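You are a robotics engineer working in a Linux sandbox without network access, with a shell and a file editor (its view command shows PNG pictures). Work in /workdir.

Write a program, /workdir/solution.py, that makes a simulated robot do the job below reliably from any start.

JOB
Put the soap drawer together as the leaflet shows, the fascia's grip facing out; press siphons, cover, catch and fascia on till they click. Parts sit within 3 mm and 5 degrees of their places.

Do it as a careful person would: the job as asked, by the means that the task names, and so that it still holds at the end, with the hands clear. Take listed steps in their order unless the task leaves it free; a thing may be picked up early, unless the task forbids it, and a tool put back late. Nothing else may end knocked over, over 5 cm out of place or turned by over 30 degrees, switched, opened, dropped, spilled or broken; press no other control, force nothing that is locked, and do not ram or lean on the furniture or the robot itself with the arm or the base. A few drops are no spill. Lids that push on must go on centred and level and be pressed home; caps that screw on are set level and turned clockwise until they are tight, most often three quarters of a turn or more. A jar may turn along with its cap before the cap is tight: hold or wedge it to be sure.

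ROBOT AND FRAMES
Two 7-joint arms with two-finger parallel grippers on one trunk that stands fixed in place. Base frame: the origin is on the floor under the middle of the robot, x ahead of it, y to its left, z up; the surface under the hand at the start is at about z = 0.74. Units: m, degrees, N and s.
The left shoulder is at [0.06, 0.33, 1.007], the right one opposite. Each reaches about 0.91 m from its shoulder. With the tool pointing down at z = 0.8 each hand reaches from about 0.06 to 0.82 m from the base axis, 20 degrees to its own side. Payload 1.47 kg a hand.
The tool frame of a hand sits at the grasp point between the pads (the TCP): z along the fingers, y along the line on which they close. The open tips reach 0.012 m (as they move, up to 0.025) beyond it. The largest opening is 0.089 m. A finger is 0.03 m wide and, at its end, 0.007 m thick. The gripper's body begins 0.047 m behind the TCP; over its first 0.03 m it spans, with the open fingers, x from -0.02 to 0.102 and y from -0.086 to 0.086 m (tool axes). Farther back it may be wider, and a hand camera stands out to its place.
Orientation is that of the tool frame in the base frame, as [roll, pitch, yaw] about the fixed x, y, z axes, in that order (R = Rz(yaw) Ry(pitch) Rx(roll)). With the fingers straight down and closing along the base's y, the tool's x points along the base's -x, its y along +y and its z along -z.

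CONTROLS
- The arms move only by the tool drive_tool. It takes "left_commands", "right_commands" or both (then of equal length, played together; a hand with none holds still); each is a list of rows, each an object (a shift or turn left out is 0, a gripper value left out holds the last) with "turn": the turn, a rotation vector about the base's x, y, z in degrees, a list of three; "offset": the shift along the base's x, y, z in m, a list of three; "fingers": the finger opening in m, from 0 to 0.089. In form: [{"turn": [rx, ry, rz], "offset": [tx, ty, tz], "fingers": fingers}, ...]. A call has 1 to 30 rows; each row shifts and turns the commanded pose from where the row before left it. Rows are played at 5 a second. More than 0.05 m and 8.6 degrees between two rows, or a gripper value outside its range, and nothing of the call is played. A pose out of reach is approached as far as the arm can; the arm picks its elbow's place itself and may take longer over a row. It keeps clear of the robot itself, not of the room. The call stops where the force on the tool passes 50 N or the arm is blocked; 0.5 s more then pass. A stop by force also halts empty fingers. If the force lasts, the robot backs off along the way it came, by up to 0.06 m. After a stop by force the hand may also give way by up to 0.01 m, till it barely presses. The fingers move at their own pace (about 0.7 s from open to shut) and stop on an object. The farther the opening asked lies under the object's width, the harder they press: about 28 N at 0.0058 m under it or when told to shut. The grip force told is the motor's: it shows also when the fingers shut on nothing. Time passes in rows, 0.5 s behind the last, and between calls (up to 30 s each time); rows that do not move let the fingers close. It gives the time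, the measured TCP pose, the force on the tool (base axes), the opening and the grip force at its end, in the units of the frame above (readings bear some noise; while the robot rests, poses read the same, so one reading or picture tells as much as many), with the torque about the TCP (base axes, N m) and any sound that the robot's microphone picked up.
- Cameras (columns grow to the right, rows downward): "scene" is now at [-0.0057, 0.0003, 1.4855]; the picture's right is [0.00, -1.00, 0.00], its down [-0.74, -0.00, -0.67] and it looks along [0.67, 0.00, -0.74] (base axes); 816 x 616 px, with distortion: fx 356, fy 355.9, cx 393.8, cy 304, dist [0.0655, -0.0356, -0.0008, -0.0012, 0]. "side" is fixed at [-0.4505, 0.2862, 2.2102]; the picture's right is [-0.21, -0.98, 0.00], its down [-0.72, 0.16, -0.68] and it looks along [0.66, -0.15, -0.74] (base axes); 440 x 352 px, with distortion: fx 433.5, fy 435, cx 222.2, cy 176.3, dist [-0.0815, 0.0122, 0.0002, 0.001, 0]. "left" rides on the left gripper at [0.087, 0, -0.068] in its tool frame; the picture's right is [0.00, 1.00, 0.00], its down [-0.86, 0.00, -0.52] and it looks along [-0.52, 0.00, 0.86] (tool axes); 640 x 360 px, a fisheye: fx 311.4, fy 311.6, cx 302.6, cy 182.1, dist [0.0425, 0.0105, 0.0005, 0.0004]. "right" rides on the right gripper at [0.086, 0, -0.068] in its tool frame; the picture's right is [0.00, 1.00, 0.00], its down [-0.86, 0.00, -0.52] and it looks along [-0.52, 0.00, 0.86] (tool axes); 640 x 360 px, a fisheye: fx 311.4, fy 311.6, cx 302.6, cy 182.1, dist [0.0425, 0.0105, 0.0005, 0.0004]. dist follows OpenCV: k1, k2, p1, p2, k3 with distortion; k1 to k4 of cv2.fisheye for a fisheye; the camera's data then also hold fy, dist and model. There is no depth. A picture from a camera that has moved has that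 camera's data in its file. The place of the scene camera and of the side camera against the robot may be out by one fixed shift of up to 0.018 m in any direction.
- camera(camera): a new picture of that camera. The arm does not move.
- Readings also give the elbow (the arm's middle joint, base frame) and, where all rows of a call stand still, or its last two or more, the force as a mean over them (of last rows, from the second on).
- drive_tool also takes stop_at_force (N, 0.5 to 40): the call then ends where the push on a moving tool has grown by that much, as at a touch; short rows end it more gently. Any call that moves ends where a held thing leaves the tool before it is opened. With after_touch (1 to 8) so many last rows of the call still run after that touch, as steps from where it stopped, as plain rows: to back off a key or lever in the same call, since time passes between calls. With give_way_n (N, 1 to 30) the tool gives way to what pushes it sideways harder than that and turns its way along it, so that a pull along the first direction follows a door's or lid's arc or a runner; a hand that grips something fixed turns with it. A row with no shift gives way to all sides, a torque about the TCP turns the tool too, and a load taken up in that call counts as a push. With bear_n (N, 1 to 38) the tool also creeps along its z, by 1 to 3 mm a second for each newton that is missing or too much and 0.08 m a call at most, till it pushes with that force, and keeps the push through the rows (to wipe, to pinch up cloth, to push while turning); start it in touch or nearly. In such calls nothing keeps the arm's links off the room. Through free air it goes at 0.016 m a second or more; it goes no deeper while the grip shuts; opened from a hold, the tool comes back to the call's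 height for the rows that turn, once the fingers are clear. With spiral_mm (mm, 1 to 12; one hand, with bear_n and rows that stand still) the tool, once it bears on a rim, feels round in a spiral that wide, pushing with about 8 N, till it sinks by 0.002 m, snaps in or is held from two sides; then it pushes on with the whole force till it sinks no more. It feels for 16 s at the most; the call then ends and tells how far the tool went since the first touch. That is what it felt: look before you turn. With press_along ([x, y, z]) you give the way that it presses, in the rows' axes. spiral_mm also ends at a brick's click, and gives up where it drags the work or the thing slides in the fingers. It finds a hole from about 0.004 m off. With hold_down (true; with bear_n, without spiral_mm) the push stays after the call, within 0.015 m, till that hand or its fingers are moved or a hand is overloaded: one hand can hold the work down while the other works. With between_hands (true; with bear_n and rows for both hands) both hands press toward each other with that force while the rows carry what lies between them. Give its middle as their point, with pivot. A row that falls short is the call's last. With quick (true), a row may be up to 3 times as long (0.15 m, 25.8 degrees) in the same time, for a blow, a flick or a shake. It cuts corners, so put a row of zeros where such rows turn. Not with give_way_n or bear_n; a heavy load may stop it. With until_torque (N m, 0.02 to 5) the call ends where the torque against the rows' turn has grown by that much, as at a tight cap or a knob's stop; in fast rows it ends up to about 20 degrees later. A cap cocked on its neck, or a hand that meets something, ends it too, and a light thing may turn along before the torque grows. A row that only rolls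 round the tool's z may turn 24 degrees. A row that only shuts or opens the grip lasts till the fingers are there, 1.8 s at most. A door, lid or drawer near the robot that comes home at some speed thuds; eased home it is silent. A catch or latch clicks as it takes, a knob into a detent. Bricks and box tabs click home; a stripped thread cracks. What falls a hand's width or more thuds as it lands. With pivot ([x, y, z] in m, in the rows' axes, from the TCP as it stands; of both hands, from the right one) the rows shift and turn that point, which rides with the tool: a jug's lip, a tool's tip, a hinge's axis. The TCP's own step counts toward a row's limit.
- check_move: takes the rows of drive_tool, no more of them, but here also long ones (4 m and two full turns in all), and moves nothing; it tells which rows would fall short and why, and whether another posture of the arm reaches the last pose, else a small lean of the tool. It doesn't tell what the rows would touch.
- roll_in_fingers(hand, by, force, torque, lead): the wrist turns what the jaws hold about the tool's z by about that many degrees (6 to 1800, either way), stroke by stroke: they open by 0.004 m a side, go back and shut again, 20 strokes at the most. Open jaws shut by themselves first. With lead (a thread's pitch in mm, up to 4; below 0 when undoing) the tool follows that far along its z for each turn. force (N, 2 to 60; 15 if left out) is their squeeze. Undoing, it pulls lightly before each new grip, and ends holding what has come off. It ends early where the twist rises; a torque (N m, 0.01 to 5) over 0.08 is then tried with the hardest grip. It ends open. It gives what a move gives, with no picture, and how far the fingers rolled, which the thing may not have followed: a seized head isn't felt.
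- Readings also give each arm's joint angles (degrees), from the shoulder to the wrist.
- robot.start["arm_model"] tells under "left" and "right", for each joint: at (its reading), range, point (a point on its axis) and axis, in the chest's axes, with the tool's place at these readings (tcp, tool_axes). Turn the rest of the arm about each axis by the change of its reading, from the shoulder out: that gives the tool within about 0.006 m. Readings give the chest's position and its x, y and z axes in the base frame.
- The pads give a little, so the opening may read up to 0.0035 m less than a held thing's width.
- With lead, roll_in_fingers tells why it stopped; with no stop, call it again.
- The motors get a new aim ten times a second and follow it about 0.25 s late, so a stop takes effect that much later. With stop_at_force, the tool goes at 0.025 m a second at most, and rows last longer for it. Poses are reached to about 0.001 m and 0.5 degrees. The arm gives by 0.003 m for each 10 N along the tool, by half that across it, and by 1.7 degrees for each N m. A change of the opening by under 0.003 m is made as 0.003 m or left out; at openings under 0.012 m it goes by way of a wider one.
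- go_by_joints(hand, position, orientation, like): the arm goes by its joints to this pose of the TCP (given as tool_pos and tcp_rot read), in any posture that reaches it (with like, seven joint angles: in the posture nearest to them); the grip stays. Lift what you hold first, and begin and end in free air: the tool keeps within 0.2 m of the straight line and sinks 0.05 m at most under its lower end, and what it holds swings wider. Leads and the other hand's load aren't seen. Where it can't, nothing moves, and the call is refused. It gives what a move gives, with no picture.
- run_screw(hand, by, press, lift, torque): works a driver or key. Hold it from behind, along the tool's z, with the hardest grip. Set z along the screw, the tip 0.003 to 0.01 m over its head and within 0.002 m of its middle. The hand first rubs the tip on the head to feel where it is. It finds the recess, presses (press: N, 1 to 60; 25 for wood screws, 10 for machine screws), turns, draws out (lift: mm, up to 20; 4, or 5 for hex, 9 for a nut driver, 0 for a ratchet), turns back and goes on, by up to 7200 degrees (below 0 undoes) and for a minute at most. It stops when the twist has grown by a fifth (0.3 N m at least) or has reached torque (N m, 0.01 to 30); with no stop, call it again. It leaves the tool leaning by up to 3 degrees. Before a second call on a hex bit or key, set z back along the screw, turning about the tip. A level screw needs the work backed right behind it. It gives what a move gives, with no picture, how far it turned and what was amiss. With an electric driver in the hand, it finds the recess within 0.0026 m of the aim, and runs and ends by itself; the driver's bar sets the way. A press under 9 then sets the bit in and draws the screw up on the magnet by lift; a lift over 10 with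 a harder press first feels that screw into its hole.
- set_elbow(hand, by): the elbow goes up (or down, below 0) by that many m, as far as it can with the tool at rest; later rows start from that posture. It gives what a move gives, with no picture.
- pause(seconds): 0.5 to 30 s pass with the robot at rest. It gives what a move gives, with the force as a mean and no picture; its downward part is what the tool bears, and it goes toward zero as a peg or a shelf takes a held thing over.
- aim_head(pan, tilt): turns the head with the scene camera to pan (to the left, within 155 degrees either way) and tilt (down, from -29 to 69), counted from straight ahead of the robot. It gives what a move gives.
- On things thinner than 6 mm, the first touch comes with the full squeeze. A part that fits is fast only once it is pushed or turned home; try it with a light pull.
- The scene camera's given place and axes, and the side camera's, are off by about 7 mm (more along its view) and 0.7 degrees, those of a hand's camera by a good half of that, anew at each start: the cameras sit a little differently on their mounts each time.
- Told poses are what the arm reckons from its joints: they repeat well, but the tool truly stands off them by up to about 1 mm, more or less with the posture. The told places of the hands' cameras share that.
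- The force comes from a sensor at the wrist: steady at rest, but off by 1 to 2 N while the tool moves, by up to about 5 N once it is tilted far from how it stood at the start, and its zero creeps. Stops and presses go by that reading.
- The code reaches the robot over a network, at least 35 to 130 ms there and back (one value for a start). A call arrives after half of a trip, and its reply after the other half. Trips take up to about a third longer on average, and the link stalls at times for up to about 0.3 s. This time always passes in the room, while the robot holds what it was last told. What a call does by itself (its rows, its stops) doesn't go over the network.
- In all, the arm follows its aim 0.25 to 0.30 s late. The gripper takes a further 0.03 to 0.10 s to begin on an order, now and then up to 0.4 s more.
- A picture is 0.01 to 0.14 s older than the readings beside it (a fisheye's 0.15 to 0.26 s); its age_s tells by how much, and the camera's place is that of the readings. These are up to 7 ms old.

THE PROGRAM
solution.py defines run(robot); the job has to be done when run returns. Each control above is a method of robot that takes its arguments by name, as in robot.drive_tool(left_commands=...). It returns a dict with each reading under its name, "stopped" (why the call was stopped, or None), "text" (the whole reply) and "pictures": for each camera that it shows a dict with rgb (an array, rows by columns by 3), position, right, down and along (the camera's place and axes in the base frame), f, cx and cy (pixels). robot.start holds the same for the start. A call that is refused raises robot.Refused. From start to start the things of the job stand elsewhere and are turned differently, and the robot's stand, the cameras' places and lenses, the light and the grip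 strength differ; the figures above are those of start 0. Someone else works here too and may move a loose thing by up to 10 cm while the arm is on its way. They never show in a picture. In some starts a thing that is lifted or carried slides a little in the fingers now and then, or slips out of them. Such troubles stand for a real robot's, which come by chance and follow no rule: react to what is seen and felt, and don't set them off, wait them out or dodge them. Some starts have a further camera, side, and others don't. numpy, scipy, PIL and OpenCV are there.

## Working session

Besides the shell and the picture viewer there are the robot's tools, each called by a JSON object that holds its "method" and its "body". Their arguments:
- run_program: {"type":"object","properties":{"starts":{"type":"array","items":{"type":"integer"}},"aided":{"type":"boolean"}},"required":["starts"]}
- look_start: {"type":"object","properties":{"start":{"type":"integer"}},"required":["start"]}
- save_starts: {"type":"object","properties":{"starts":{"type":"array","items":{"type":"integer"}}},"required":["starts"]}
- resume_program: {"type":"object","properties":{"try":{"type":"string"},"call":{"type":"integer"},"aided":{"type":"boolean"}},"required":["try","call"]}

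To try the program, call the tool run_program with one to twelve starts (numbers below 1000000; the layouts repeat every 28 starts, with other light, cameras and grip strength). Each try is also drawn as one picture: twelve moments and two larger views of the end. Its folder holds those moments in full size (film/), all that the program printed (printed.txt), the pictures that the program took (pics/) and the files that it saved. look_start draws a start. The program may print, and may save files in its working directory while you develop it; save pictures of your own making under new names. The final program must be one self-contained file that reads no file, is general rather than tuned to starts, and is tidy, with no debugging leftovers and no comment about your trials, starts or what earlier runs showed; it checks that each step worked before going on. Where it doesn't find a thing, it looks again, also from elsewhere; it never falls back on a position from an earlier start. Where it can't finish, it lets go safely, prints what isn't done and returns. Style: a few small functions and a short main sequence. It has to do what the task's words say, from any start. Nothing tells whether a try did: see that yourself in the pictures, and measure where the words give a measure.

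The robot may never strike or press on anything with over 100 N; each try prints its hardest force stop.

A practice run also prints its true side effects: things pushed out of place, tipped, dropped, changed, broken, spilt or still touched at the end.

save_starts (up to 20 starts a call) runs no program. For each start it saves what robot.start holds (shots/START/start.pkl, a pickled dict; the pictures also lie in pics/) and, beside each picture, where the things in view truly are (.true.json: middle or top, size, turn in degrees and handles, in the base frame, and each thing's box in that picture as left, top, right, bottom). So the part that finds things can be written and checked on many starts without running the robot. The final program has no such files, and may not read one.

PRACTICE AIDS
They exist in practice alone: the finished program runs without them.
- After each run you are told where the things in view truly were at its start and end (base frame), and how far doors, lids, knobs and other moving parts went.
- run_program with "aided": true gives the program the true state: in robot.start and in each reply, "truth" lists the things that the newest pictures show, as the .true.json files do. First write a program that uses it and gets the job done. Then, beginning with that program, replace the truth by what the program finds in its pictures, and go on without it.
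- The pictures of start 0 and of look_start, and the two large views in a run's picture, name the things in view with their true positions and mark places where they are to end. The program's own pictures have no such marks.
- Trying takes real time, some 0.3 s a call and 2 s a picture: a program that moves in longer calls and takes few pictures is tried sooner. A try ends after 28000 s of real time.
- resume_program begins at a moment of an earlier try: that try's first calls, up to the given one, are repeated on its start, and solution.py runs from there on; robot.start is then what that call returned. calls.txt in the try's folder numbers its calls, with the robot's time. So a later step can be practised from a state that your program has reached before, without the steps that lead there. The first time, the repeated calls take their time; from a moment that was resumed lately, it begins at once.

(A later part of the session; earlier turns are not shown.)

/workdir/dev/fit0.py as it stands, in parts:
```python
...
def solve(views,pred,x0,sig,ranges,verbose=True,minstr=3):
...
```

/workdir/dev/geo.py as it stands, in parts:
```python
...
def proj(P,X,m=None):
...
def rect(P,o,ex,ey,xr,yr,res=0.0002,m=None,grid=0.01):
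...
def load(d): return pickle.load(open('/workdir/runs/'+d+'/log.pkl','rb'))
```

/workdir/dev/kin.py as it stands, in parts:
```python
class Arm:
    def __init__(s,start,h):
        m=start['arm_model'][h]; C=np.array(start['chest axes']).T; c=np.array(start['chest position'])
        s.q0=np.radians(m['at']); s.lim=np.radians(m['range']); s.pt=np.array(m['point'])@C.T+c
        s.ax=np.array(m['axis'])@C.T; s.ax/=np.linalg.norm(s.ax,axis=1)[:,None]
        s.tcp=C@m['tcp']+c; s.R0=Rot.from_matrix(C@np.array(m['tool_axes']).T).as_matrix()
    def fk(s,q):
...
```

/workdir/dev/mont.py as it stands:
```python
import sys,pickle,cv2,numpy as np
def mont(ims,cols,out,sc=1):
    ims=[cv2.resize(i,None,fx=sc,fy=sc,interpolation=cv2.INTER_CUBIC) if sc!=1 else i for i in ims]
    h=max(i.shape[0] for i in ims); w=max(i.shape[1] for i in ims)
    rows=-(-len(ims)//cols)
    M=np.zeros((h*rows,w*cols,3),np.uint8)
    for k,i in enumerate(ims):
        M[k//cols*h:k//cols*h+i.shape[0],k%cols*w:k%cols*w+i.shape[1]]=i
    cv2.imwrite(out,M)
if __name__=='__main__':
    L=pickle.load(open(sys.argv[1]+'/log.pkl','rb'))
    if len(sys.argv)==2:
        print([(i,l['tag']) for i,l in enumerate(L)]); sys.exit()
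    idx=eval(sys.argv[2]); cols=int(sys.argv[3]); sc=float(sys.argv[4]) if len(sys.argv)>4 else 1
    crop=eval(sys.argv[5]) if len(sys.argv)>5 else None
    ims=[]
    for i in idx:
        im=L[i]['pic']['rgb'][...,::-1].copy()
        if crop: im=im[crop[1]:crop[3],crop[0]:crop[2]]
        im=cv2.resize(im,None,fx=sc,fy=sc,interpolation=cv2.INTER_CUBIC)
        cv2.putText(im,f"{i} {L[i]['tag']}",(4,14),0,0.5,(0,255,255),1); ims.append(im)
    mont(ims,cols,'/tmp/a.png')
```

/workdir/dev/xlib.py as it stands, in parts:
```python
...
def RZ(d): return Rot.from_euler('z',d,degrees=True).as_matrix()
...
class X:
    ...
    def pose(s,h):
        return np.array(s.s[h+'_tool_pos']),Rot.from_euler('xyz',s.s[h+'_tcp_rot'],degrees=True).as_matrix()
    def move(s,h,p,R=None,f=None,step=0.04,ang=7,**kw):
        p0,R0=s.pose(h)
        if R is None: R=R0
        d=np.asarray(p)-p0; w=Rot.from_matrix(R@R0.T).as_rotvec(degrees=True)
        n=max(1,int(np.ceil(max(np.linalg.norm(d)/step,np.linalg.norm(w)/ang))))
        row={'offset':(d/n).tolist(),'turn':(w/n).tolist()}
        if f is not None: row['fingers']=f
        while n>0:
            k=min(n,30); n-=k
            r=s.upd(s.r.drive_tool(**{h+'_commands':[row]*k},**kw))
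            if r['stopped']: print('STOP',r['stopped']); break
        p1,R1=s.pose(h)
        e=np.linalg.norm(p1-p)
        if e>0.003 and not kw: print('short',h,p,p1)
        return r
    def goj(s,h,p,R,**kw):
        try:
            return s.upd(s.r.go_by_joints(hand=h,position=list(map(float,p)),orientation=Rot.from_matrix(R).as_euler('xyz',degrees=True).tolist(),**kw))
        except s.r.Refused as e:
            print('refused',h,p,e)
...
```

View /tmp/a.png

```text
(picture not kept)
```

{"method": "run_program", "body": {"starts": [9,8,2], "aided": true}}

```text
start 9: the program ran to its end; ended at 33 s after 30 calls; force stops 0; side effects: none; picture: runs/008_start9/film.png
truly, at the start (base frame, m): soap drawer shell middle [0.565, 0.086, 0.766], turned -89.0 degrees; liquid gate middle [0.644, 0.422, 0.778], turned -101.0 degrees; prewash divider middle [0.687, 0.413, 0.778], turned -101.0 degrees; blue siphon middle [0.597, 0.289, 0.75], turned -123.0 degrees; green siphon middle [0.65, -0.083, 0.752], turned 176.0 degrees; softener cover middle [0.537, -0.113, 0.753], turned 24.0 degrees; release catch middle [0.441, -0.179, 0.749], turned -73.0 degrees; drawer fascia middle [0.759, 0.169, 0.751], turned 80.0 degrees; slotted block middle [0.665, 0.417, 0.749], turned -11.0 degrees
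truly, at the end (base frame, m): soap drawer shell middle [0.565, 0.086, 0.766], turned -89.0 degrees; liquid gate middle [0.644, 0.422, 0.778], turned -101.0 degrees; prewash divider middle [0.687, 0.413, 0.778], turned -101.0 degrees; blue siphon middle [0.597, 0.289, 0.75], turned -123.0 degrees; green siphon middle [0.65, -0.083, 0.752], turned 176.0 degrees; softener cover middle [0.537, -0.113, 0.753], turned 24.0 degrees; release catch middle [0.441, -0.179, 0.749], turned -73.0 degrees; drawer fascia middle [0.759, 0.169, 0.751], turned 80.0 degrees; slotted block middle [0.665, 0.417, 0.749], turned -11.0 degrees; soap drawer leaflet middle [0.941, 0.032, 0.873], turned -91.0 degrees
short right [ 0.5459 -0.1331  0.8229] [ 0.5266 -0.1287  0.822 ]
short right [ 0.5232 -0.0821  0.818 ] [ 0.5275 -0.1284  0.8217]
short right [ 0.4386 -0.1711  0.8135] [ 0.4538 -0.1709  0.8098]
short right [ 0.46   -0.1732  0.8109] [ 0.4539 -0.171   0.8098]
short right [ 0.6698 -0.0844  0.8139] [ 0.4539 -0.171   0.8098]
short right [ 0.6521 -0.0533  0.8098] [ 0.4558 -0.1695  0.8096]
short left [0.7387 0.2041 0.8473] [0.7213 0.1936 0.8407]
84.666499376297 32.3

start 8: the program ran to its end; ended at 29 s after 30 calls; force stops 0; side effects: none; picture: runs/008_start8/film.png
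truly, at the start (base frame, m): soap drawer shell middle [0.696, 0.08, 0.766], turned 93.0 degrees; liquid gate middle [0.729, 0.244, 0.778], turned -85.0 degrees; prewash divider middle [0.773, 0.248, 0.778], turned -85.0 degrees; blue siphon middle [0.613, 0.289, 0.75], turned 145.0 degrees; green siphon middle [0.572, -0.214, 0.752], turned 152.0 degrees; softener cover middle [0.738, -0.108, 0.753], turned -55.0 degrees; release catch middle [0.521, -0.016, 0.749], turned -7.0 degrees; drawer fascia middle [0.441, 0.207, 0.751], turned -25.0 degrees
truly, at the end (base frame, m): soap drawer shell middle [0.696, 0.08, 0.766], turned 93.0 degrees; liquid gate middle [0.729, 0.244, 0.778], turned -85.0 degrees; prewash divider middle [0.773, 0.248, 0.778], turned -85.0 degrees; blue siphon middle [0.613, 0.289, 0.75], turned 145.0 degrees; green siphon middle [0.572, -0.214, 0.752], turned 152.0 degrees; softener cover middle [0.738, -0.108, 0.753], turned -55.0 degrees; release catch middle [0.521, -0.016, 0.749], turned -7.0 degrees; drawer fascia middle [0.441, 0.207, 0.751], turned -25.0 degrees; slotted block middle [0.751, 0.246, 0.749], turned 5.0 degrees
short right [ 0.7689 -0.0942  0.818 ] [ 0.6528 -0.1161  0.9047]
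short right [ 0.7469 -0.1281  0.8229] [ 0.7203 -0.1213  0.8209]
short right [ 0.7242 -0.0771  0.818 ] [ 0.72   -0.1207  0.8207]
short right [ 0.5186 -0.0081  0.8135] [ 0.5346 -0.0062  0.8099]
short right [ 0.54   -0.0102  0.8109] [ 0.535  -0.0065  0.8097]
short right [ 0.5918 -0.2154  0.8139] [ 0.5349 -0.0064  0.8097]
short right [ 0.5741 -0.1843  0.8098] [ 0.535  -0.0084  0.8097]
76.6989393234253 28.5

start 2: the program ran to its end; ended at 36 s after 30 calls; force stops 0; side effects: none; picture: runs/008_start2/film.png
truly, at the start (base frame, m): soap drawer shell middle [0.648, -0.031, 0.766], turned -86.0 degrees; liquid gate middle [0.656, 0.279, 0.778], turned -99.0 degrees; prewash divider middle [0.699, 0.272, 0.778], turned -99.0 degrees; blue siphon middle [0.447, 0.137, 0.75], turned 97.0 degrees; green siphon middle [0.609, -0.234, 0.752], turned 138.0 degrees; softener cover middle [0.402, 0.04, 0.753], turned 37.0 degrees; release catch middle [0.52, -0.226, 0.749], turned -70.0 degrees; drawer fascia middle [0.639, 0.151, 0.751], turned -164.0 degrees; slotted block middle [0.677, 0.275, 0.749], turned -9.0 degrees
truly, at the end (base frame, m): soap drawer shell middle [0.648, -0.031, 0.766], turned -86.0 degrees; liquid gate middle [0.656, 0.279, 0.778], turned -99.0 degrees; prewash divider middle [0.699, 0.272, 0.778], turned -99.0 degrees; blue siphon middle [0.447, 0.137, 0.75], turned 97.0 degrees; green siphon middle [0.609, -0.234, 0.752], turned 138.0 degrees; softener cover middle [0.402, 0.04, 0.753], turned 37.0 degrees; release catch middle [0.52, -0.226, 0.749], turned -70.0 degrees; drawer fascia middle [0.639, 0.151, 0.751], turned -164.0 degrees; slotted block middle [0.677, 0.275, 0.749], turned -9.0 degrees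; soap drawer leaflet middle [0.903, -0.081, 0.873], turned -88.0 degrees
short right [0.4109 0.0199 0.8229] [0.3995 0.0224 0.82  ]
short right [0.3882 0.0709 0.818 ] [0.4009 0.0253 0.8198]
short right [ 0.5176 -0.2181  0.8135] [ 0.5388 -0.2164  0.8077]
short right [ 0.539  -0.2202  0.8109] [ 0.5389 -0.2165  0.8076]
short right [ 0.6288 -0.2354  0.8139] [ 0.5388 -0.2164  0.8076]
short right [ 0.6111 -0.2043  0.8098] [ 0.5388 -0.2165  0.8076]
short left [0.6187 0.1861 0.8473] [0.6109 0.1824 0.844 ]
91.30205082893372 35.6
```

```bash
ls /workdir/runs
```

```text
003_start2
004_start0
005_start9
006_start9
007_start9
008_start2
008_start8
008_start9
```

```bash
cd /workdir/dev; python3 - <<'E'
from geo import *
L=load('008_start9'); x9=pickle.load(open('/tmp/x9.pkl','rb')); ml=x9[10:19]; mr=x9[19:28]
ez=np.array([0,0,1.]); ims=[]
R=RZ(24); c=np.array([0.537,-0.113,0.74])
ims.append(rect(L[0]['pic'],c+ez*0.010,R[:,1],-R[:,0],(-.06,.06),(-.04,.04),0.0002,mr,0.005))
ims.append(rect(L[0]['pic'],c+ez*0.026,R[:,1],-R[:,0],(-.06,.06),(-.04,.04),0.0002,mr,0.005))
ims.append(rect(L[1]['pic'],c-R[:,0]*0.0275,R[:,1],ez,(-.06,.06),(-.02,.06),0.0002,mr,0.005))
R=RZ(80); c=np.array([0.759,0.169,0.74])
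for k in (11,12):
  ims.append(rect(L[k]['pic'],c+R[:,1]*0.036,R[:,0],ez,(-.1,.02),(-.02,.06),0.0002,ml,0.005))
ims.append(rect(L[11]['pic'],c+ez*0.025,R[:,0],R[:,1],(-.1,.02),(-.04,.04),0.0002,ml,0.005))
mont(ims,3,'/tmp/a.png')
L2=load('008_start2')
mont([cv2.resize(l['pic']['rgb'][90:270,180:440,::-1],None,fx=1.7,fy=1.7,interpolation=cv2.INTER_CUBIC) for l in (L[1],L[2],L[4],L[5],L2[4],L2[1],L2[2],L2[13])],4,'/tmp/b.png')
E
```

```text
(no output)
```

View /tmp/a.png

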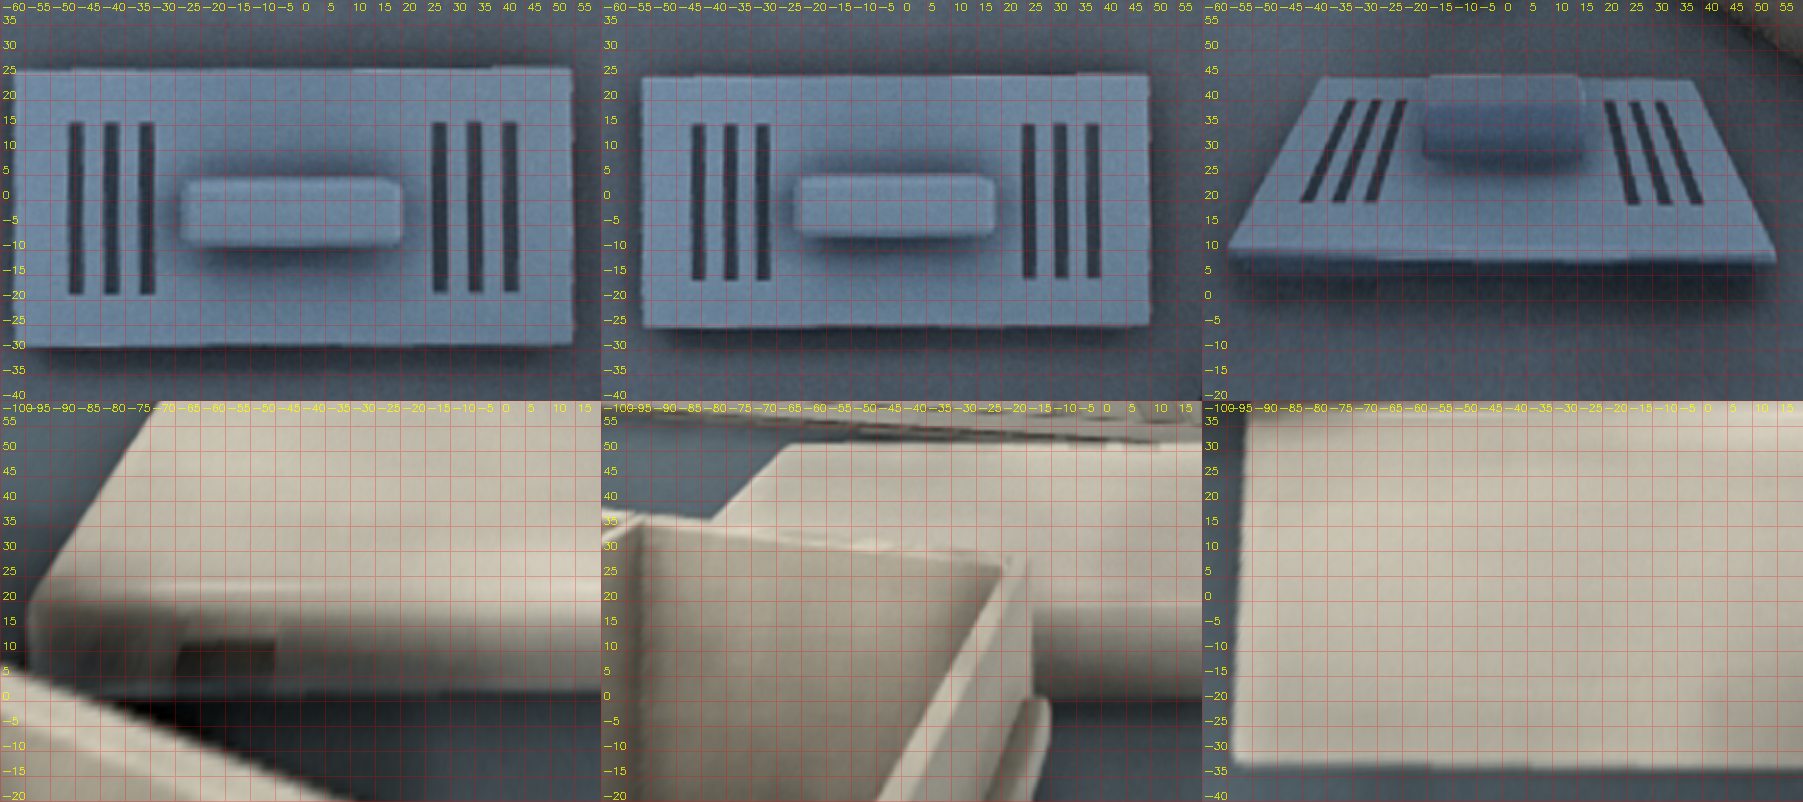

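View /tmp/b.png

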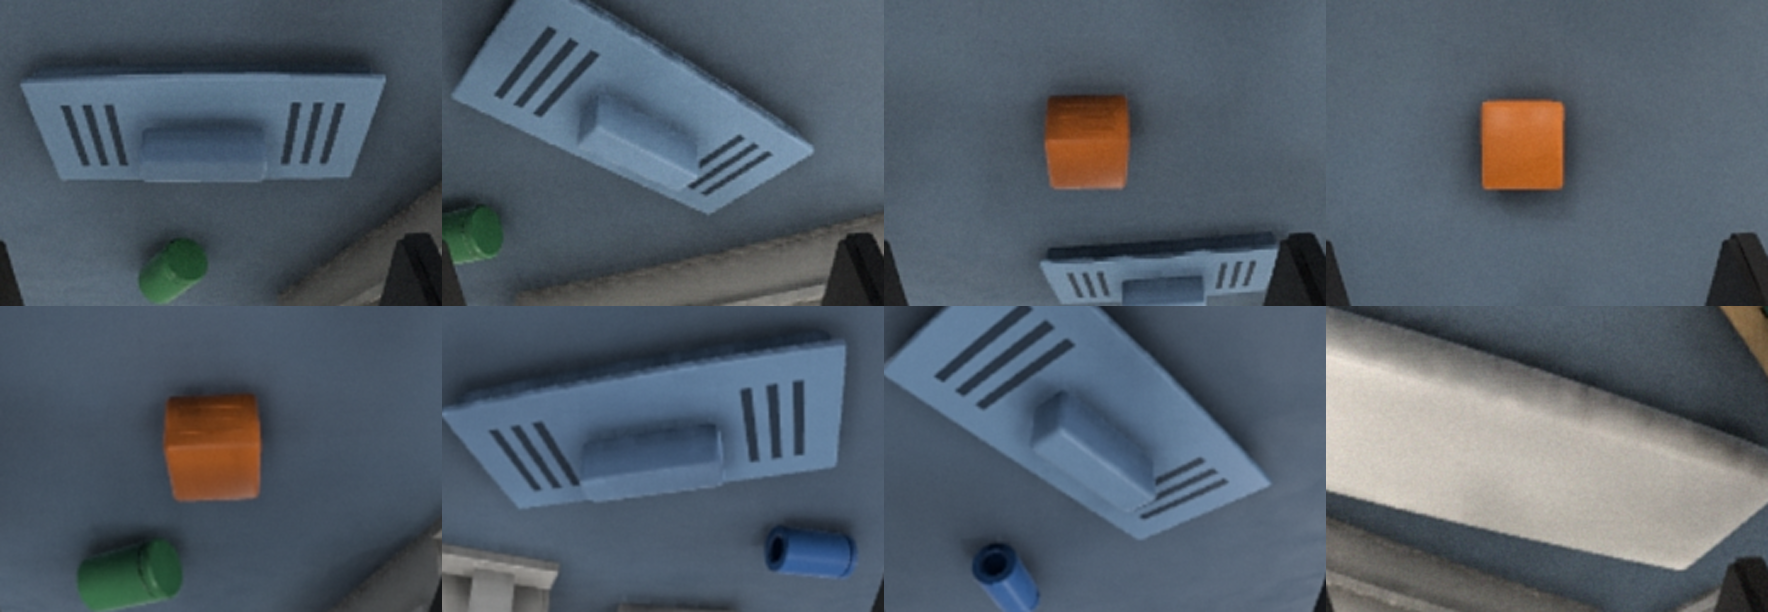

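```bash
cd /workdir/dev; cat > /tmp/a.py <<'E'
from geo import *
import json,glob
import collections
S=collections.defaultdict(list)
for i in range(28):
    s=pickle.load(open(f'../shots/{i}/start.pkl','rb'))
    T={}
    for f in glob.glob(f'../shots/{i}/pics/*.true.json'):
        for t in json.load(open(f))['things']: T[t['name']]=t
    for h in('left','right'):
        P=s['pictures'][h]; im=cv2.GaussianBlur(P['rgb'].astype(np.float32),(0,0),1)+1
        f=np.dstack([np.log(im[...,0]/im[...,1]),np.log(im[...,2]/im[...,1]),np.log(im[...,1])])
        m=(f[...,1]-f[...,0]>0.15); tab=np.median(f[m],0)
        S['table'].append(np.r_[tab,m.mean()])
        d=f[m]-tab; S['tablespread'].append(np.r_[np.percentile(abs(d),90,axis=0),0])
        for n,t in T.items():
            c=np.array(t['centre'])
            if 'cover' in n: c=c+RZ(t['yaw'])@[0.02,0,-0.003]
            if 'block' in n: c=c+RZ(t['yaw'])@[-0.036,0,0.009]
            if 'gate' in n or 'divi' in n: c=c+[0,0,0.018]
            if 'shell' in n: c=c+RZ(t['yaw'])@[-0.05,0,0.0]
            u,v=proj(P,c)
            if 10<u<630 and 10<v<225 or (215<u<390 and 10<v<350):
                S[n].append(np.r_[f[int(v+.5),int(u+.5)]-tab,0])
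for k,v in S.items():
    v=np.array(v); print('%-18s'%k,len(v),*[np.percentile(v[:,j],[0,10,50,90,100]).round(2) for j in range(3)])
ims=[pickle.load(open(f'../shots/{i}/start.pkl','rb'))['pictures'][h]['rgb'][...,::-1] for i in range(0,28,1) for h in ('left',)]
mont(ims,7,'/tmp/a.png',0.4)
E
python3 - < /tmp/a.py
```

```text
table              56 [-0.35 -0.26 -0.21 -0.15 -0.15] [0.05 0.11 0.15 0.2  0.23] [4.39 4.51 4.64 4.77 4.91]
tablespread        56 [0.01 0.02 0.02 0.13 0.18] [0.01 0.01 0.02 0.1  0.17] [0.09 0.13 0.16 0.43 0.52]
liquid gate        34 [-0.87 -0.84 -0.74 -0.44 -0.  ] [-0.17 -0.15 -0.14 -0.1  -0.01] [-0.17 -0.1   0.04  0.14  0.17]
blue siphon        38 [-0.75 -0.44 -0.37 -0.26 -0.19] [-0.12  0.22  0.28  0.31  0.32] [-0.35 -0.17 -0.05  0.08  0.14]
green siphon       40 [-0.48 -0.47 -0.44 -0.38 -0.33] [-0.58 -0.56 -0.55 -0.51 -0.49] [-0.25  0.12  0.2   0.33  0.35]
softener cover     34 [-0.1  -0.08 -0.06 -0.04 -0.03] [0.02 0.03 0.04 0.06 0.08] [-0.1   0.11  0.19  0.28  0.38]
release catch      42 [0.73 0.75 0.77 0.8  0.8 ] [-1.11 -1.04 -0.99 -0.9  -0.85] [-0.8  -0.29 -0.05  0.04  0.11]
prewash divider    25 [0.04 0.11 0.14 0.17 0.19] [-0.18 -0.16 -0.14 -0.11 -0.03] [-0.46 -0.38 -0.27 -0.13 -0.11]
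drawer fascia      24 [0.18 0.18 0.19 0.19 0.2 ] [-0.18 -0.17 -0.17 -0.16 -0.16] [0.47 0.51 0.6  0.64 0.66]
slotted block      32 [0.04 0.29 0.35 0.36 0.38] [-0.54 -0.52 -0.49 -0.45 -0.33] [-0.4  -0.29 -0.07  0.05  0.16]
soap drawer shell  33 [0.18 0.18 0.19 0.19 0.2 ] [-0.2  -0.2  -0.19 -0.19 -0.18] [-0.1   0.02  0.14  0.29  0.37]
```

View /tmp/a.png

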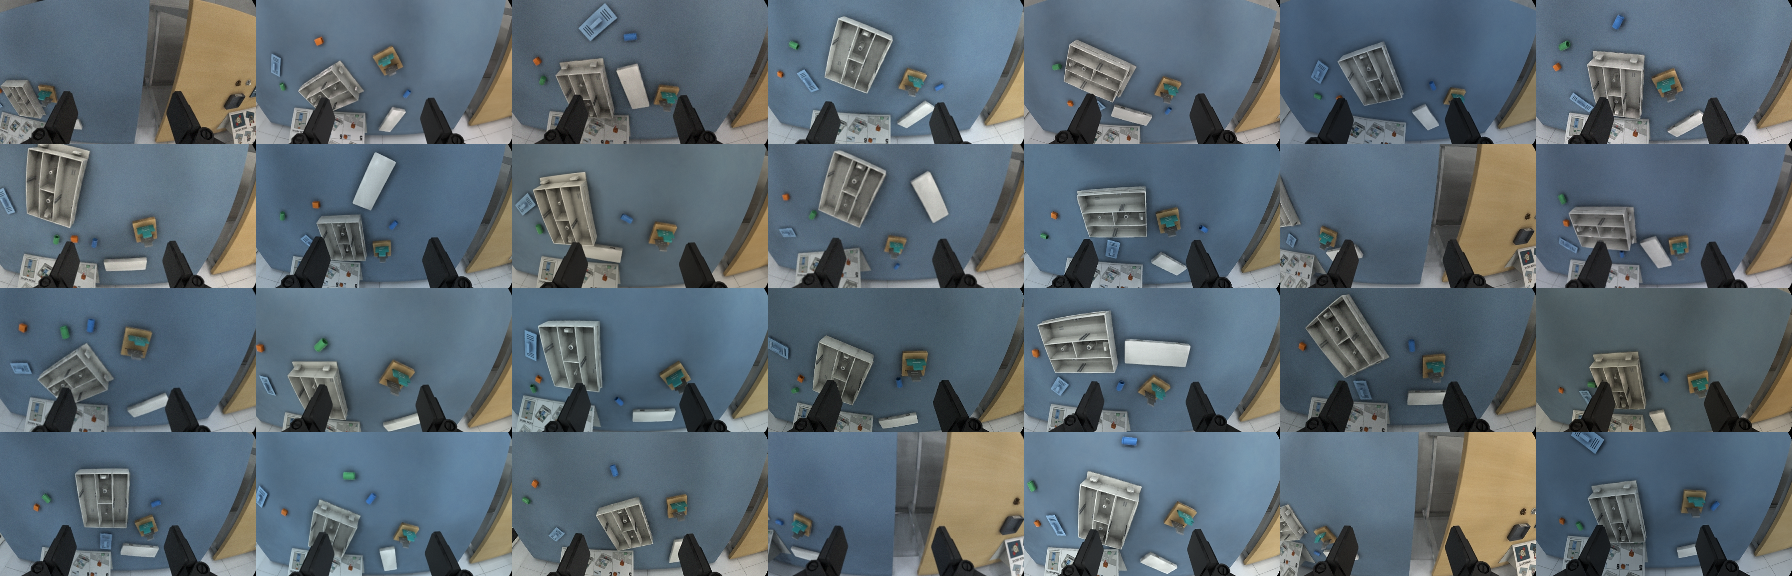

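```bash
mkdir -p /workdir/src; cd /workdir/src; cat > a_geometry.py <<'E'
"""Assemble the soap drawer with two arms and their hand cameras.

Lengths are in mm and angles in degrees. Poses are 4 x 4 matrices in the base
frame, lowered so that the table top is z = 0. A part's own frame has its origin
under its middle and the axes of the shell it is seated in: x across, y to the back.
"""
from dataclasses import dataclass, field
from itertools import product

import cv2
import numpy as np
from numpy.linalg import inv, norm
from scipy.spatial.transform import Rotation


class Failed(Exception):
    """A step did not work out; the caller may try it in another way."""


# ---------------------------------------------------------------- geometry

def twist(v):
    """The pose made of a shift v[:3] and a rotation vector v[3:]."""
    pose = np.eye(4)
    pose[:3, :3] = Rotation.from_rotvec(np.radians(v[3:6])).as_matrix()
    pose[:3, 3] = v[:3]
    return pose


def shift(x=0.0, y=0.0, z=0.0):
    pose = np.eye(4)
    pose[:3, 3] = x, y, z
    return pose


def turn(x=0.0, y=0.0, z=0.0):
    return twist([0, 0, 0, x, y, z])


def apply(pose, points):
    return np.asarray(points, float) @ np.swapaxes(pose[..., :3, :3], -1, -2) + pose[..., None, :3, 3]


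def unit(v):
    return v / (norm(v, axis=-1, keepdims=True) + 1e-12)


def difference(a, b):
    """The shift and the rotation vector, in base axes, that lead from pose a to pose b."""
    spin = Rotation.from_matrix(b[..., :3, :3] @ np.swapaxes(a[..., :3, :3], -1, -2))
    return b[..., :3, 3] - a[..., :3, 3], spin.as_rotvec(degrees=True)


def nudged(pose, v):
    """The pose shifted by v[:3] and turned about its own origin by v[3:], in base axes."""
    return shift(*pose[:3, 3]) @ twist(v) @ shift(*-pose[:3, 3]) @ pose


def box(x, y, z):
    """The corners of a box; each argument is a pair of limits, or a size about zero."""
    spans = [s if np.ndim(s) else (-s / 2, s / 2) for s in (x, y, z)]
    return np.array(list(product(*spans)), float)


def rod(diameter, z):
    angles = np.linspace(0, 2 * np.pi, 24, endpoint=False)
    return np.array([(diameter / 2 * np.cos(a), diameter / 2 * np.sin(a), h) for a in angles for h in z])


def bounds(pose, solids):
    """Solids as the boxes that the tests below take: (inverse pose, low corner, high corner)."""
    return [(inv(pose), s.min(0), s.max(0)) for s in solids]


def gap(points, boxes):
    """The distance from each point to the nearest box; below zero inside one."""
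    nearest = np.full(points.shape[:-1], 1e3)
    for to_box, low, high in boxes:
        local = points @ to_box[:3, :3].T + to_box[:3, 3]
        out = np.maximum(low - local, local - high)
        nearest = np.minimum(nearest, norm(np.maximum(out, 0), axis=-1) + np.minimum(out.max(-1), 0))
    return nearest


def hidden(eye, points, boxes):
    """Whether a box lies on the line from the eye to each point."""
    hit = np.zeros(len(points), bool)
    for to_box, low, high in boxes:
        start = apply(to_box, np.atleast_2d(eye))
        ray = apply(to_box, points) - start + 1e-9
        a, b = (low - start) / ray, (high - start) / ray
        hit |= np.maximum(np.minimum(a, b).max(1), 0) < np.minimum(np.maximum(a, b).min(1), 1)
    return hit


DOWN = turn(y=180)
E
cat > d_arm.py <<'E'


# ---------------------------------------------------------------- arms

TABLE = 740.0
OPEN = 88.0
CAMERA = shift(87, 0, -68) @ turn(y=-31.2)


def tip_depth(opening):
    """How far the finger tips reach beyond the TCP; they swing on 55 mm links."""
    return np.sqrt(55 ** 2 - (opening / 2 - 9) ** 2) - 30


def finger_solids(opening):
    tip, inner = tip_depth(opening), opening / 2
    return [solid * (1, side, 1) for side in (-1, 1)
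            for solid in (box(33, (inner - 1, inner + 15), (tip - 45, tip + 1.5)),
                          box(33, (inner - 8, inner + 55), (-90, tip - 33)))]


def hand_balls(opening):
    """Balls (x, y, z, radius) in the tool frame that cover fingers, links, body and camera."""
    tip, inner = tip_depth(opening), opening / 2
    half = [(x, inner + y, tip - z, 0) for x in (-15, 0, 15)
            for y, z in ((0, 0), (7, 0), (13, 11), (0, 22), (13, 25), (14, 38))]
    half += [(0, inner + 12, tip - 47, 14), (0, inner + 27, tip - 57, 12), (0, inner + 40, tip - 68, 12),
             (0, 27, -70, 30), (0, 17, -120, 38)]
    middle = [(0, 0, -70, 30), (0, 0, -170, 42), (0, 0, -215, 50), (0, 0, -260, 50),
              (-45, 0, -100, 24), (90, 0, -82, 21), (58, 0, -105, 10)]
    return np.vstack([half, np.multiply(half, (1, -1, 1, 1)), middle])


def rows_between(a, b, pace):
    """Drive rows for the straight way from pose a to pose b, at `pace` mm a row at most."""
    offset, spin = difference(a, b)
    count = max(1, int(np.ceil(max(norm(offset) / pace, norm(spin) / 8.4))))
    return [{"offset": (offset / count / 1000).tolist(), "turn": (spin / count).tolist()}] * count


class Arm:
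    """One arm: its kinematics, its latest readings and its plain moves."""

    def __init__(self, robot, side, readings):
        self.robot, self.side, self.readings = robot, side, readings
        model = robot.start["arm_model"][side]
        chest = np.eye(4)
        chest[:3, :3] = np.transpose(robot.start["chest axes"])
        chest[:3, 3] = np.multiply(robot.start["chest position"], 1000) - (0, 0, TABLE)
        self.zero, self.limits = np.array(model["at"]), np.array(model["range"])
        self.points = apply(chest, np.multiply(model["point"], 1000))
        self.axes = unit(np.array(model["axis"]) @ chest[:3, :3].T)
        self.flange = chest @ shift(*np.multiply(model["tcp"], 1000))
        self.flange[:3, :3] = chest[:3, :3] @ np.transpose(model["tool_axes"])
        self.shoulder = self.points[0]
        self.table = TABLE
        self.mount = np.eye(4)
        self.heard = ""

    @property
    def pose(self):
        pose = shift(*np.multiply(self.readings[self.side + "_tool_pos"], 1000) - (0, 0, self.table))
        pose[:3, :3] = Rotation.from_euler("xyz", self.readings[self.side + "_tcp_rot"], degrees=True).as_matrix()
        return pose

    @property
    def joints(self):
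        return np.array(self.readings[self.side + "_joint angles"])

    @property
    def opening(self):
        return self.readings[self.side + "_width"] * 1000

    @property
    def force(self):
        return np.array(self.readings[self.side + "_wrist_force"])

    def forward(self, joints):
        """The tool poses and the joints' points and axes for rows of joint angles."""
        chain = np.tile(np.eye(4), (len(joints), 1, 1))
        points, axes = [], []
        for point, axis, angles in zip(self.points, self.axes, (joints - self.zero).T):
            points.append(chain[:, :3, :3] @ point + chain[:, :3, 3])
            axes.append(chain[:, :3, :3] @ axis)
            chain[:, :3, :3] = chain[:, :3, :3] @ Rotation.from_rotvec(np.outer(angles, axis), degrees=True).as_matrix()
            chain[:, :3, 3] = points[-1] - chain[:, :3, :3] @ point
        return chain @ self.flange, np.stack(points, 1), np.stack(axes, 1)

    def postures(self, poses):
        """Elbow-up joint angles for the poses, and the strain of each (infinite out of reach)."""
        out = poses[:, :3, 3] - 150 * poses[:, :3, 2] - self.shoulder
        joints = np.tile([0.0, 20, 0, 100, 0, 70, 0], (len(poses), 1))
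        joints[:, 0] = np.degrees(np.arctan2(out[:, 1], out[:, 0])) * self.axes[0, 2]
        reached, _, axes = self.forward(joints)
        sine = (np.cross(reached[:, :3, 0], poses[:, :3, 0]) * axes[:, 6]).sum(1)
        joints[:, 6] = np.degrees(np.arctan2(sine, (reached[:, :3, 0] * poses[:, :3, 0]).sum(1)))
        for step in range(30):
            reached, points, axes = self.forward(joints)
            offset, spin = difference(reached, poses)
            error = np.hstack([offset / 5, spin])
            jacobian = np.dstack([np.radians(np.cross(axes, reached[:, None, :3, 3] - points)) / 5, axes])
            ease = -joints * (0, 0, 0.4, 0, 0.1, 0, 0) * (step < 24)
            error_left = error - np.einsum("nji,nj->ni", jacobian, ease)
            gram = np.swapaxes(jacobian, 1, 2) @ jacobian + 1e-3 * np.eye(6)
            change = ease + (jacobian @ np.linalg.solve(gram, error_left[..., None]))[..., 0]
            joints += change / np.maximum(1, abs(change).max(1, keepdims=True) / 20)
            joints[:, 3] = np.maximum(joints[:, 3], 38)
        joints[:, 6] = (joints[:, 6] + 180) % 360 - 180
        margin = np.minimum(joints - self.limits[:, 0], self.limits[:, 1] - joints).min(1)
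        strain = (np.maximum(0, 70 - joints[:, 3]) / 20) ** 2 + (np.maximum(0, 35 - margin) / 20) ** 2
        strain += (np.maximum(0, 25 - joints[:, 5]) / 40) ** 2 + (joints[:, 4] / 120) ** 2
        return joints, np.where((norm(error, axis=1) < 0.2) & (margin > 10), strain, np.inf)

    def link_balls(self, joints):
        """Centres of the balls, 55 mm in radius, that cover forearm and wrist."""
        points = self.forward(joints)[1]
        elbow, wrist, last = points[:, 3], points[:, 5], points[:, 6]
        return np.stack([elbow, (elbow + wrist) / 2, (elbow + 4 * wrist) / 5, wrist, (wrist + last) / 2], 1)

    def call(self, control, **arguments):
        try:
            reply = getattr(self.robot, control)(**arguments)
        except self.robot.Refused as refusal:
            raise Failed(f"the {self.side} arm's {control} was refused: {refusal}")
        self.readings.update(reply)
        self.heard += " ".join(line for line in reply["text"].splitlines() if "sound" in line)
        return reply

    def can_follow(self, poses):
        """Asks the robot whether the tool gets through these poses in straight lines."""
        steps = [difference(a, b) for a, b in zip([self.pose, *poses], poses)]
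        rows = [{"offset": (offset / 1000).tolist(), "turn": spin.tolist()} for offset, spin in steps]
        try:
            return "fall short" not in self.robot.check_move(**{self.side + "_commands": rows})["text"]
        except self.robot.Refused:
            return False

    def play(self, rows, **options):
        """Plays drive rows; returns why they were stopped, if they were."""
        for first in range(0, len(rows), 30):
            reply = self.call("drive_tool", **{self.side + "_commands": rows[first:first + 30]}, **options)
            if reply["stopped"]:
                return reply["stopped"]
        return None

    def move(self, *poses, pace=30, opening=None, **options):
        """Goes through the poses in straight lines, and makes sure of having arrived."""
        rows = [row for a, b in zip([self.pose, *poses], poses) for row in rows_between(a, b, pace)]
        if opening is not None:
            rows[0] = {**rows[0], "fingers": opening / 1000}
        stopped = self.play(rows, **options)
        offset, spin = difference(self.pose, poses[-1])
        if stopped or norm(offset) > 4 or norm(spin) > 2:
            raise Failed(f"the {self.side} hand did not arrive: {stopped or 'it fell short'}")

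    def swing(self, pose, joints):
        """Goes to the pose by the joints, in the posture nearest to the given one."""
        self.call("go_by_joints", hand=self.side, like=joints.tolist(),
                  position=((pose[:3, 3] + (0, 0, self.table)) / 1000).tolist(),
                  orientation=Rotation.from_matrix(pose[:3, :3]).as_euler("xyz", degrees=True).tolist())

    def grip(self, opening):
        self.play([{"fingers": float(np.clip(opening, 0, OPEN)) / 1000}])
E
cd /workdir; cat > /tmp/a.py <<'E'
import pickle,time,types
exec(open('src/a_geometry.py').read()); exec(open('src/d_arm.py').read())
np.set_printoptions(precision=1,suppress=True,linewidth=160)
st=pickle.load(open('shots/9/start.pkl','rb')); rb=types.SimpleNamespace(start=st)
for side in('left','right'):
    a=Arm(rb,side,dict(st)); s=1 if side=='left' else -1
    P=[];D=[]
    for x,y,z,h,t in [(450,200,300,0,0),(500,100,40,0,0),(760,330,40,0,0),(500,100,40,90,60),(500,100,40,-90,60),(500,100,40,0,60),(500,100,40,180,60),(500,100,40,0,30),(500,100,40,30,30),(900,250,30,0,45),(350,100,30,180,-30),(350,100,30,90,-30)]:
        P.append(shift(x,y*s,z)@turn(z=h*s)@turn(y=-t)@DOWN); D.append((x,y,z,h,t))
    q,c=a.postures(np.array(P))
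    for d,qq,cc,b in zip(D,q,c,a.link_balls(q)): print(d,qq,round(cc,2),b[:,2].min().round())
t=time.time(); a.postures(np.array(P*50)); print(time.time()-t)
E
python3 /tmp/a.py
```

```text
(450, 200, 300, 0, 0) [  18.5  -13.1    0.   118.8    0.    74.4 -161.5] 1.16 498.0
(500, 100, 40, 0, 0) [  27.6   21.8    0.   122.4   -0.    35.7 -152.4] 0.38 238.0
(760, 330, 40, 0, 0) [   0.    60.9    0.    54.6    0.    64.6 -180. ] inf 238.0
(500, 100, 40, 90, 60) [ 49.5  54.7  -5.5  78.2 -34.   95.1 -33.2] 0.08 167.0
(500, 100, 40, -90, 60) [  1.3  29.4   6.2 125.4  80.3  57.6  29.7] 0.45 168.0
(500, 100, 40, 0, 60) [  39.4   20.    -0.9  140.7 -131.5   45.7  -16.3] 1.2 171.0
(500, 100, 40, 180, 60) [ 16.4  80.8   6.6  38.   14.8 128.1  23.9] inf 116.0
(500, 100, 40, 0, 30) [ 30.5  18.1  -5.6 133.6 -84.8  10.8 -72.4] 0.63 217.0
(500, 100, 40, 30, 30) [ 39.6  19.9  -6.  129.5 -58.   29.6 -64.5] 0.23 220.0
(900, 250, 30, 0, 45) [   8.    74.3   -5.2   52.7   -7.1    8.5 -164.8] 2.46 144.0
(350, 100, 30, 180, -30) [ 39.9   3.5  -0.4 154.2 -95.3  18.6 131.1] 0.82 214.0
(350, 100, 30, 90, -30) [  31.8    4.3    1.   153.2   79.    25.3 -131.2] 0.56 214.0
(450, 200, 300, 0, 0) [  18.4  -13.2   -0.   118.8    0.    74.4 -161.6] 1.16 498.0
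(500, 100, 40, 0, 0) [  27.6   21.8    0.   122.5    0.    35.7 -152.4] 0.38 238.0
(760, 330, 40, 0, 0) [ -0.   60.8   0.   54.7   0.   64.5 180. ] inf 238.0
(500, 100, 40, 90, 60) [ 49.5  54.6  -5.5  78.3 -34.   95.1 -33.1] 0.08 167.0
(500, 100, 40, -90, 60) [  1.2  29.4   6.2 125.5  80.3  57.7  29.7] 0.45 168.0
(500, 100, 40, 0, 60) [  39.3   20.    -0.9  140.8 -131.5   45.8  -16.3] 1.2 171.0
(500, 100, 40, 180, 60) [ 16.3  80.7   6.6  38.   14.8 128.   23.8] inf 117.0
(500, 100, 40, 0, 30) [ 30.4  18.   -5.6 133.6 -84.9  10.8 -72.3] 0.63 218.0
(500, 100, 40, 30, 30) [ 39.6  19.8  -5.9 129.6 -58.   29.6 -64.5] 0.23 220.0
(900, 250, 30, 0, 45) [   7.9   74.2   -5.3   52.9   -7.     8.4 -164.9] 2.45 144.0
(350, 100, 30, 180, -30) [ 39.8   3.4  -0.4 154.3 -95.3  18.6 131.1] 0.83 214.0
(350, 100, 30, 90, -30) [  31.7    4.2    1.   153.3   79.    25.3 -131.2] 0.57 214.0
0.20044612884521484
```

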